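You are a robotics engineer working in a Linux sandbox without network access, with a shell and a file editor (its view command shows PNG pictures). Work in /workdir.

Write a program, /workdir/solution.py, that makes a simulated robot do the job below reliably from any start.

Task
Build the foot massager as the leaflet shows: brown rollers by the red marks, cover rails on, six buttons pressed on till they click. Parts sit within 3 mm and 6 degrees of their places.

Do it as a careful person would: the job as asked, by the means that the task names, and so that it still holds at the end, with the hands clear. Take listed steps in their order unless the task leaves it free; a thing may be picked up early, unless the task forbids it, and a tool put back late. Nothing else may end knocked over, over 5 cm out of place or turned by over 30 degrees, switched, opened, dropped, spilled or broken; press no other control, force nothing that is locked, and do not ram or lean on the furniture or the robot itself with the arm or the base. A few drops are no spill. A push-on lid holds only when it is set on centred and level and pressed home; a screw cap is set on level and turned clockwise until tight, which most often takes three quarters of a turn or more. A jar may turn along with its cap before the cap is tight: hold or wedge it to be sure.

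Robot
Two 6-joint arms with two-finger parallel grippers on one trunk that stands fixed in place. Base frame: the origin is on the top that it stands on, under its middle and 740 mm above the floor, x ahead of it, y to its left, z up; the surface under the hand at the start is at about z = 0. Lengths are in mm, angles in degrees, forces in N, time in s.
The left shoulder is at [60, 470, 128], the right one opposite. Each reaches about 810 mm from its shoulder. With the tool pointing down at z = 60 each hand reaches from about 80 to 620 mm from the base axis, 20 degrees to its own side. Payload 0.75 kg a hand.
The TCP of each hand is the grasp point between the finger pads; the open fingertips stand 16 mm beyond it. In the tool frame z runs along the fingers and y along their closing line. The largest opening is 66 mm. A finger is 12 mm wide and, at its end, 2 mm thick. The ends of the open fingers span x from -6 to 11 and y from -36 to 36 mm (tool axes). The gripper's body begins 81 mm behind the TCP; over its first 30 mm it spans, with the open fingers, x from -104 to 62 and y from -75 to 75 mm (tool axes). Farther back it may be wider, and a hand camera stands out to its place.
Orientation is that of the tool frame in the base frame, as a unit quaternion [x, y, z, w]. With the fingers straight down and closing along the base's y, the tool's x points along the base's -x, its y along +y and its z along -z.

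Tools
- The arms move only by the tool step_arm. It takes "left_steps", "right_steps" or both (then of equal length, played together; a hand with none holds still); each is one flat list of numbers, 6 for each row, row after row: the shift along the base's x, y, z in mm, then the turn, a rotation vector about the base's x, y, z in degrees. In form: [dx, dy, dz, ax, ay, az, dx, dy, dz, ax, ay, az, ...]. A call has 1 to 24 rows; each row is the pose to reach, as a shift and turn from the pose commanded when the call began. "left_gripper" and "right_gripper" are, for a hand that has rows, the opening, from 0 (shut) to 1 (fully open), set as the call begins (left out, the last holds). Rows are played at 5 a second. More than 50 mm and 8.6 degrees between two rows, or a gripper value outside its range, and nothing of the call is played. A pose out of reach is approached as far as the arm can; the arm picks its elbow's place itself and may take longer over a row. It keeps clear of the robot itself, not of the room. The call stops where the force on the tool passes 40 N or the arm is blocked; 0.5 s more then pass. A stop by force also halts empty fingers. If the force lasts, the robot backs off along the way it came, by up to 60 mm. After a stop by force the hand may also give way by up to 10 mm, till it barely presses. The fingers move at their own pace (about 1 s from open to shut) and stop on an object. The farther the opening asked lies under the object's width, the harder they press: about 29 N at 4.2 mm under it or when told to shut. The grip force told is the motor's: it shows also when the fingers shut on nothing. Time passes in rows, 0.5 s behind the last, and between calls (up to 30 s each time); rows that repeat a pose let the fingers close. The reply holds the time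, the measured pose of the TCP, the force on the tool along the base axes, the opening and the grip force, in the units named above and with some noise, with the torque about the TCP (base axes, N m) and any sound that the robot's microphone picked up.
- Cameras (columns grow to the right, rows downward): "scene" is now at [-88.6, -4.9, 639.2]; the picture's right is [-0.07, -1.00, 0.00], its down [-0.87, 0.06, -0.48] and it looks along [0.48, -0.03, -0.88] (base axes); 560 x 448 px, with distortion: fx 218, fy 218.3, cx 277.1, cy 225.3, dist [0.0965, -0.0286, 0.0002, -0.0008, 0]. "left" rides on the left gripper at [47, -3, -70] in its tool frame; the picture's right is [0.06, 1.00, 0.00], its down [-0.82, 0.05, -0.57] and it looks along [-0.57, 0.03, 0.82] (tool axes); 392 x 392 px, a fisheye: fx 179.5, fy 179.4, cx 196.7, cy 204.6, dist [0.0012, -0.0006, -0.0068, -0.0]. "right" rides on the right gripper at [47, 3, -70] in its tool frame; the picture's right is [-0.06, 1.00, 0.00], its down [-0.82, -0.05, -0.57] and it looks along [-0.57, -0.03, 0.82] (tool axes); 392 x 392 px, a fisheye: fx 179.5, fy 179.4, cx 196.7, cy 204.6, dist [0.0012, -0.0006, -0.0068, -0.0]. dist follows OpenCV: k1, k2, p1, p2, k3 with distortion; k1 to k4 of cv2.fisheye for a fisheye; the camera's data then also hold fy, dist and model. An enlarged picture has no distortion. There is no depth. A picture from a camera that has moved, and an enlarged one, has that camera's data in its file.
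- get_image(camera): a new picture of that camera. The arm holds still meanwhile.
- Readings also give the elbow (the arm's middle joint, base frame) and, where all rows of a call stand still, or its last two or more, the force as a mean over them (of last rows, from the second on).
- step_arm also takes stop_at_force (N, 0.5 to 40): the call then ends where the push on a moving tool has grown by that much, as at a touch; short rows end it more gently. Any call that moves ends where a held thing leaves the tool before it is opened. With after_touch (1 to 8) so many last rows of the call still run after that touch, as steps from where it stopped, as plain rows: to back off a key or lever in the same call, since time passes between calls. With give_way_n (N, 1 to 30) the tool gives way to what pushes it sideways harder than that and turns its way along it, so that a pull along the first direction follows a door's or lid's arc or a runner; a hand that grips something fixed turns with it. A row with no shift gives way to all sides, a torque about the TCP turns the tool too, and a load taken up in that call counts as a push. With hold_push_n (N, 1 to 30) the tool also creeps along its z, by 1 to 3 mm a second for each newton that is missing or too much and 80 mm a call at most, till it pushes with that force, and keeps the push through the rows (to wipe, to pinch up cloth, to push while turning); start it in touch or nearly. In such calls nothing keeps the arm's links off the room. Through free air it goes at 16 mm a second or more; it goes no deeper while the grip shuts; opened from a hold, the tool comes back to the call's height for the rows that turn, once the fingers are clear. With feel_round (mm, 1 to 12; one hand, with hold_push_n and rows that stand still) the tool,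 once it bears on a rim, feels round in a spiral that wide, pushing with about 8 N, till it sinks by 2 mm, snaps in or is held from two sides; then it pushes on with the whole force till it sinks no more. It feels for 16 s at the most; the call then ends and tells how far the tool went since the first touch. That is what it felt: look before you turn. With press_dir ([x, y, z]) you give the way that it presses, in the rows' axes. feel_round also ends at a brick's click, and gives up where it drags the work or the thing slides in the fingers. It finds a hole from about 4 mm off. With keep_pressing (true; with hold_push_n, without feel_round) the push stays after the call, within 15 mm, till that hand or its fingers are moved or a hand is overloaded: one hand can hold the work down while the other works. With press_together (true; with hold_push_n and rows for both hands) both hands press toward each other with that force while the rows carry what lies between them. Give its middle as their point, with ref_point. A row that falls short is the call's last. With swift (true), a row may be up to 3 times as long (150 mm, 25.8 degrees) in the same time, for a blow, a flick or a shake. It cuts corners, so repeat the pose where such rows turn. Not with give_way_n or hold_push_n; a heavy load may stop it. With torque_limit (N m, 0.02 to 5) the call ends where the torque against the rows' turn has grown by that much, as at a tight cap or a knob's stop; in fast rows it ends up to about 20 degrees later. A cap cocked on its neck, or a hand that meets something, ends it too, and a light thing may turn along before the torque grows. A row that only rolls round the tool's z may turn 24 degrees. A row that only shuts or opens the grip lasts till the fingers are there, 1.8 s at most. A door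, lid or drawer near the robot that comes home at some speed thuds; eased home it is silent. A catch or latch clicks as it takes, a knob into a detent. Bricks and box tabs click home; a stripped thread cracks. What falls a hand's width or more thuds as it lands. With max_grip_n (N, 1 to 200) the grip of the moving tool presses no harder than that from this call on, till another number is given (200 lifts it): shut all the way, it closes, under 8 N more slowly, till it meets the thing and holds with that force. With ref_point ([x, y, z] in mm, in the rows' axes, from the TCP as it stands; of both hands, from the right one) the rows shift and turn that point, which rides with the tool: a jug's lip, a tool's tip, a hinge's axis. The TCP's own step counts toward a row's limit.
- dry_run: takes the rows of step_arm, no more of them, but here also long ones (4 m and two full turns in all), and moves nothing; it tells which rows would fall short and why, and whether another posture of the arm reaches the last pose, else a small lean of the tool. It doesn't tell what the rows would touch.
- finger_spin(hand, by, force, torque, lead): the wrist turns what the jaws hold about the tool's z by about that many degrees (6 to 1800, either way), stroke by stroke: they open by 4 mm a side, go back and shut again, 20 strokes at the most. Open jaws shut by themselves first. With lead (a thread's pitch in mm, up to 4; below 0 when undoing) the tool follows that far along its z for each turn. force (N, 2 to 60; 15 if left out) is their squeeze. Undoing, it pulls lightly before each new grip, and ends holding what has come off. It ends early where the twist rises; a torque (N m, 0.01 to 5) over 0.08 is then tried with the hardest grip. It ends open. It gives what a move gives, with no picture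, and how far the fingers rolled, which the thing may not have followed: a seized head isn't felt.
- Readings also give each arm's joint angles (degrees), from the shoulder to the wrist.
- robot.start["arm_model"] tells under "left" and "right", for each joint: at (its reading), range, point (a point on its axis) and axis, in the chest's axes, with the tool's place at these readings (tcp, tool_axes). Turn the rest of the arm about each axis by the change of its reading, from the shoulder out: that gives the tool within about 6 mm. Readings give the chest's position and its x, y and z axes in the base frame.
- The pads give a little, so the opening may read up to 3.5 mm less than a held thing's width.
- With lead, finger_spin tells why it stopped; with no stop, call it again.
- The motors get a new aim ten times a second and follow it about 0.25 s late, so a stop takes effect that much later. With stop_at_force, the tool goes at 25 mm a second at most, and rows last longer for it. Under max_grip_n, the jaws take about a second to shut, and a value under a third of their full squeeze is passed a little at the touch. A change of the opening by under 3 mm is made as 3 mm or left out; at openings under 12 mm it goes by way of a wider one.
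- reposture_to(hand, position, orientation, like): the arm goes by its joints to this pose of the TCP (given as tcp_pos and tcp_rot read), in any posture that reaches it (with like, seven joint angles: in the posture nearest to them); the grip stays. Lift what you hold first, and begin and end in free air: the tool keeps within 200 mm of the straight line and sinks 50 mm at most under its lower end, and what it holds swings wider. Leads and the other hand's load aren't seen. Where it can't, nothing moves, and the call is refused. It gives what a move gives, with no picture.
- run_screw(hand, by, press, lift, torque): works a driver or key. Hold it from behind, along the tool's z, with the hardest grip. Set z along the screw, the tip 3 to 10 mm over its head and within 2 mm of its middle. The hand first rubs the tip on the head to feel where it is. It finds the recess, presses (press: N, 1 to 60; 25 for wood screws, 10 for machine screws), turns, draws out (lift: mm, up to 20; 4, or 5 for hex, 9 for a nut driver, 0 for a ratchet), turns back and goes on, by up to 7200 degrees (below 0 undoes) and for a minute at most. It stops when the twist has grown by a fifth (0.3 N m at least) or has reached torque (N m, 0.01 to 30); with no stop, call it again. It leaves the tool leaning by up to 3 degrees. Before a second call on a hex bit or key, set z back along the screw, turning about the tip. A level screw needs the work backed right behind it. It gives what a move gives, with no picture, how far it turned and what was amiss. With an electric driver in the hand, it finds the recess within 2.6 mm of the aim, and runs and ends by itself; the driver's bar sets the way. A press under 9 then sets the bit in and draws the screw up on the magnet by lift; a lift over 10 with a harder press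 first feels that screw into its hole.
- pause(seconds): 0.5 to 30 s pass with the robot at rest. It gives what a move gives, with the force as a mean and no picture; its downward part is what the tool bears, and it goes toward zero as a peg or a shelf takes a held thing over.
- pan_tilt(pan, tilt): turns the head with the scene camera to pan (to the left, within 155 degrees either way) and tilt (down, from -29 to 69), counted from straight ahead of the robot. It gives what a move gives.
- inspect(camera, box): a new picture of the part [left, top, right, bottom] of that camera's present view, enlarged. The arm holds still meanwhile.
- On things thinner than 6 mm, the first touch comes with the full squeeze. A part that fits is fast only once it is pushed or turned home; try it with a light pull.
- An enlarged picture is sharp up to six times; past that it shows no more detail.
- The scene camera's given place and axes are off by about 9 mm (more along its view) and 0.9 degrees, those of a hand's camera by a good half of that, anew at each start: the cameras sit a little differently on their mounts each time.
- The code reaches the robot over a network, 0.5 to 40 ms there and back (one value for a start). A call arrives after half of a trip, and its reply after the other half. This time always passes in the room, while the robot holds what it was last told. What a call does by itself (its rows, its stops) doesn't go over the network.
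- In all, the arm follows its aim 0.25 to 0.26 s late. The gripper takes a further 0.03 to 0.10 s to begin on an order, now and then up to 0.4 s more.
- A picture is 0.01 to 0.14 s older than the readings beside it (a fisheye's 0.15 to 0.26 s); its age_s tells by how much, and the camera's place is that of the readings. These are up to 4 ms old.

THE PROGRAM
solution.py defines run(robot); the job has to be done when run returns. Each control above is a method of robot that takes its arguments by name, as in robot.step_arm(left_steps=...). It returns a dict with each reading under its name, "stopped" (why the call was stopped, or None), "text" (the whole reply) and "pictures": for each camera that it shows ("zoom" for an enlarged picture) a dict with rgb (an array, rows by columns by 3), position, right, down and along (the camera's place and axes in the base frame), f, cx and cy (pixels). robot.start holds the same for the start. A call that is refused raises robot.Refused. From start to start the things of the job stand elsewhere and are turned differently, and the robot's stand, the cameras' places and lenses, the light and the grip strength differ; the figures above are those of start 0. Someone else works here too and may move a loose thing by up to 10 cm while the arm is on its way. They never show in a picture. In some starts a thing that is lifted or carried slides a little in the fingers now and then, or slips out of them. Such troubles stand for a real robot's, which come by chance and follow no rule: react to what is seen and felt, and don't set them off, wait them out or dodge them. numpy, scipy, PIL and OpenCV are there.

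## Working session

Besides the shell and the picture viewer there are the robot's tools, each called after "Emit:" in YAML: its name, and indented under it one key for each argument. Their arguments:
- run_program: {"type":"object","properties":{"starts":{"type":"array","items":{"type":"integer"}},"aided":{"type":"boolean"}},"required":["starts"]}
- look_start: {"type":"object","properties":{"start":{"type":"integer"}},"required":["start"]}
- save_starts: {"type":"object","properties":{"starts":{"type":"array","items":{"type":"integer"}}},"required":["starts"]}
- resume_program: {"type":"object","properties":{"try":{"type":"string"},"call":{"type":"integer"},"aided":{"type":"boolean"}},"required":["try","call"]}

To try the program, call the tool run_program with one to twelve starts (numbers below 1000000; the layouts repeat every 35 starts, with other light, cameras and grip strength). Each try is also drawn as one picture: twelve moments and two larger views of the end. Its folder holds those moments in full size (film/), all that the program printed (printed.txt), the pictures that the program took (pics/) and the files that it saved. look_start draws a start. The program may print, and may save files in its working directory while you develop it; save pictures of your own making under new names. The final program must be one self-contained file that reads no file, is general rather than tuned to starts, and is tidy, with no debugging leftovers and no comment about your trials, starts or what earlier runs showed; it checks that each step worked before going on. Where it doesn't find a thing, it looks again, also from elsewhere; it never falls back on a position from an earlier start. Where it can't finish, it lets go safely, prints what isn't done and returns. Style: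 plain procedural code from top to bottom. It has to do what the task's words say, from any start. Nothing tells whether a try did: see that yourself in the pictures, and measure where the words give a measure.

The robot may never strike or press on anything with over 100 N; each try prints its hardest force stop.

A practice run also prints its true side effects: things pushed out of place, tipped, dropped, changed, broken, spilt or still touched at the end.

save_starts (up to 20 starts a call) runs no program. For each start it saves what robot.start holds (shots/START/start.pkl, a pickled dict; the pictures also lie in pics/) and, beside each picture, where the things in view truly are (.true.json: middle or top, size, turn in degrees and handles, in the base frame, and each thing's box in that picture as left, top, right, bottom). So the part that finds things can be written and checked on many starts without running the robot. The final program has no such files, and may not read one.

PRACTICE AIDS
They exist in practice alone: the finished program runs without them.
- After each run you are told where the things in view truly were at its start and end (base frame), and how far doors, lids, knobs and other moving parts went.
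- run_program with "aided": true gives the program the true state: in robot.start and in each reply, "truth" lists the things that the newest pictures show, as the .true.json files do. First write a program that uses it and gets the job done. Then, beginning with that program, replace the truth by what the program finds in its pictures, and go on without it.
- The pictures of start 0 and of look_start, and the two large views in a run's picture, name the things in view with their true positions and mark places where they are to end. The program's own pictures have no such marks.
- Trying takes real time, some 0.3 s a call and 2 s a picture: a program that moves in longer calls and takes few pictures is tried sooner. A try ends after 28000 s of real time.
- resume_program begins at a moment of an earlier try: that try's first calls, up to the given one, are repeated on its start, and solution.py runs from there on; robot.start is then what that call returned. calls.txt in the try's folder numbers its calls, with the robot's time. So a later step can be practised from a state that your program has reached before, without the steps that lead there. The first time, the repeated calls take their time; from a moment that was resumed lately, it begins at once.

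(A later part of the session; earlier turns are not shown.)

View /tmp/chk/a.png

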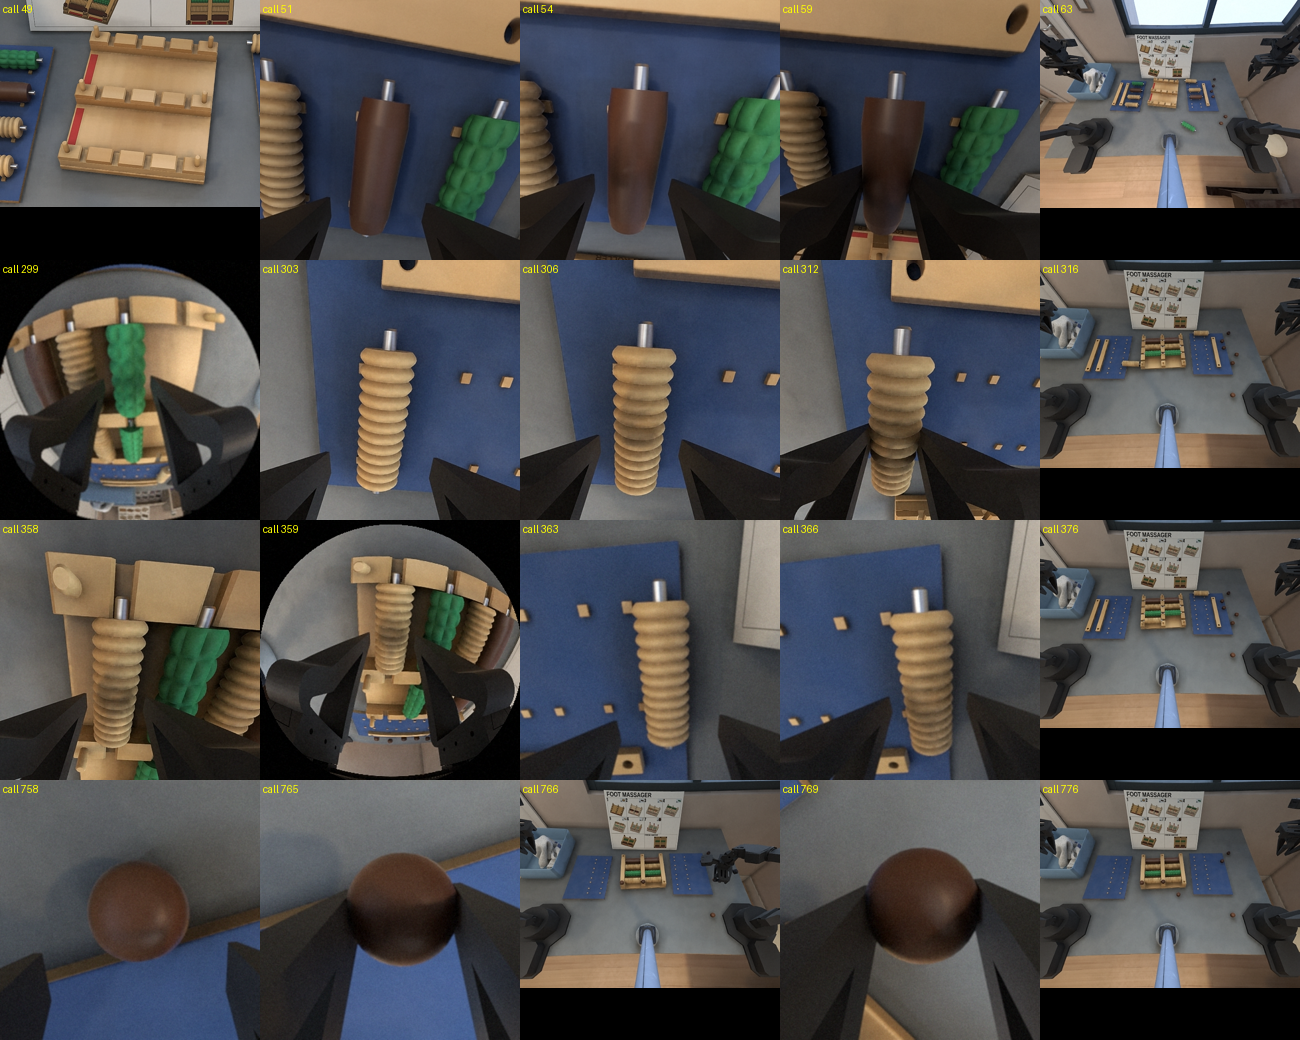

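View /tmp/chk/b.png

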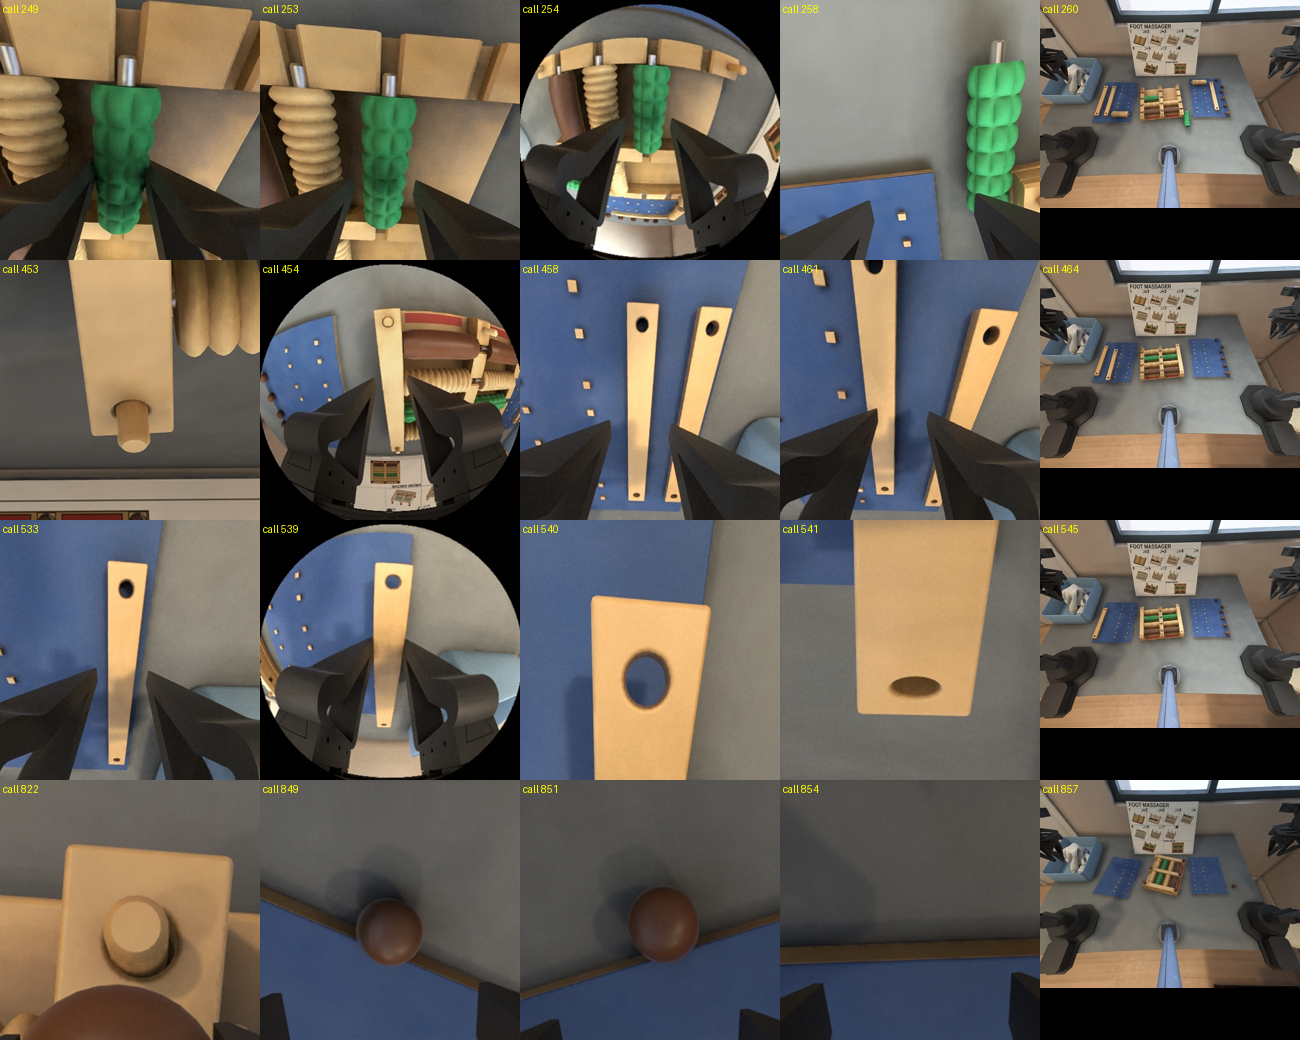

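```bash
cd /workdir; cmp solution.py runs/043_start2012/solution.py && echo same; grep -n -i "start [0-9]\|trial\|debug\|TODO\|truth\|pickle\|open(" solution.py; tail -14 solution.py
```

```text
same
            set_down(world, arm, next(step for step in world["steps"] if step[0]["kind"] == arm["held"]["kind"]))
        park(world, arm)


def run(robot):
    world = make_world(robot)
    for stage in (do_job, clear_away):
        try:
            stage(world)
        except (robot.Refused, ValueError, cv2.error) as trouble:
            print("The work was cut short:", trouble)
    left = [NAMES[seat["kind"]] + " not in its place" for seat in all_seats(world, False)]
    left += ["button on, but not heard to click" for seat in world["steps"][-1] if seat["filled"] > seat["clicked"]]
    print("Not done: " + "; ".join(left) if left else "The massager is built, and all six buttons have clicked.")
```

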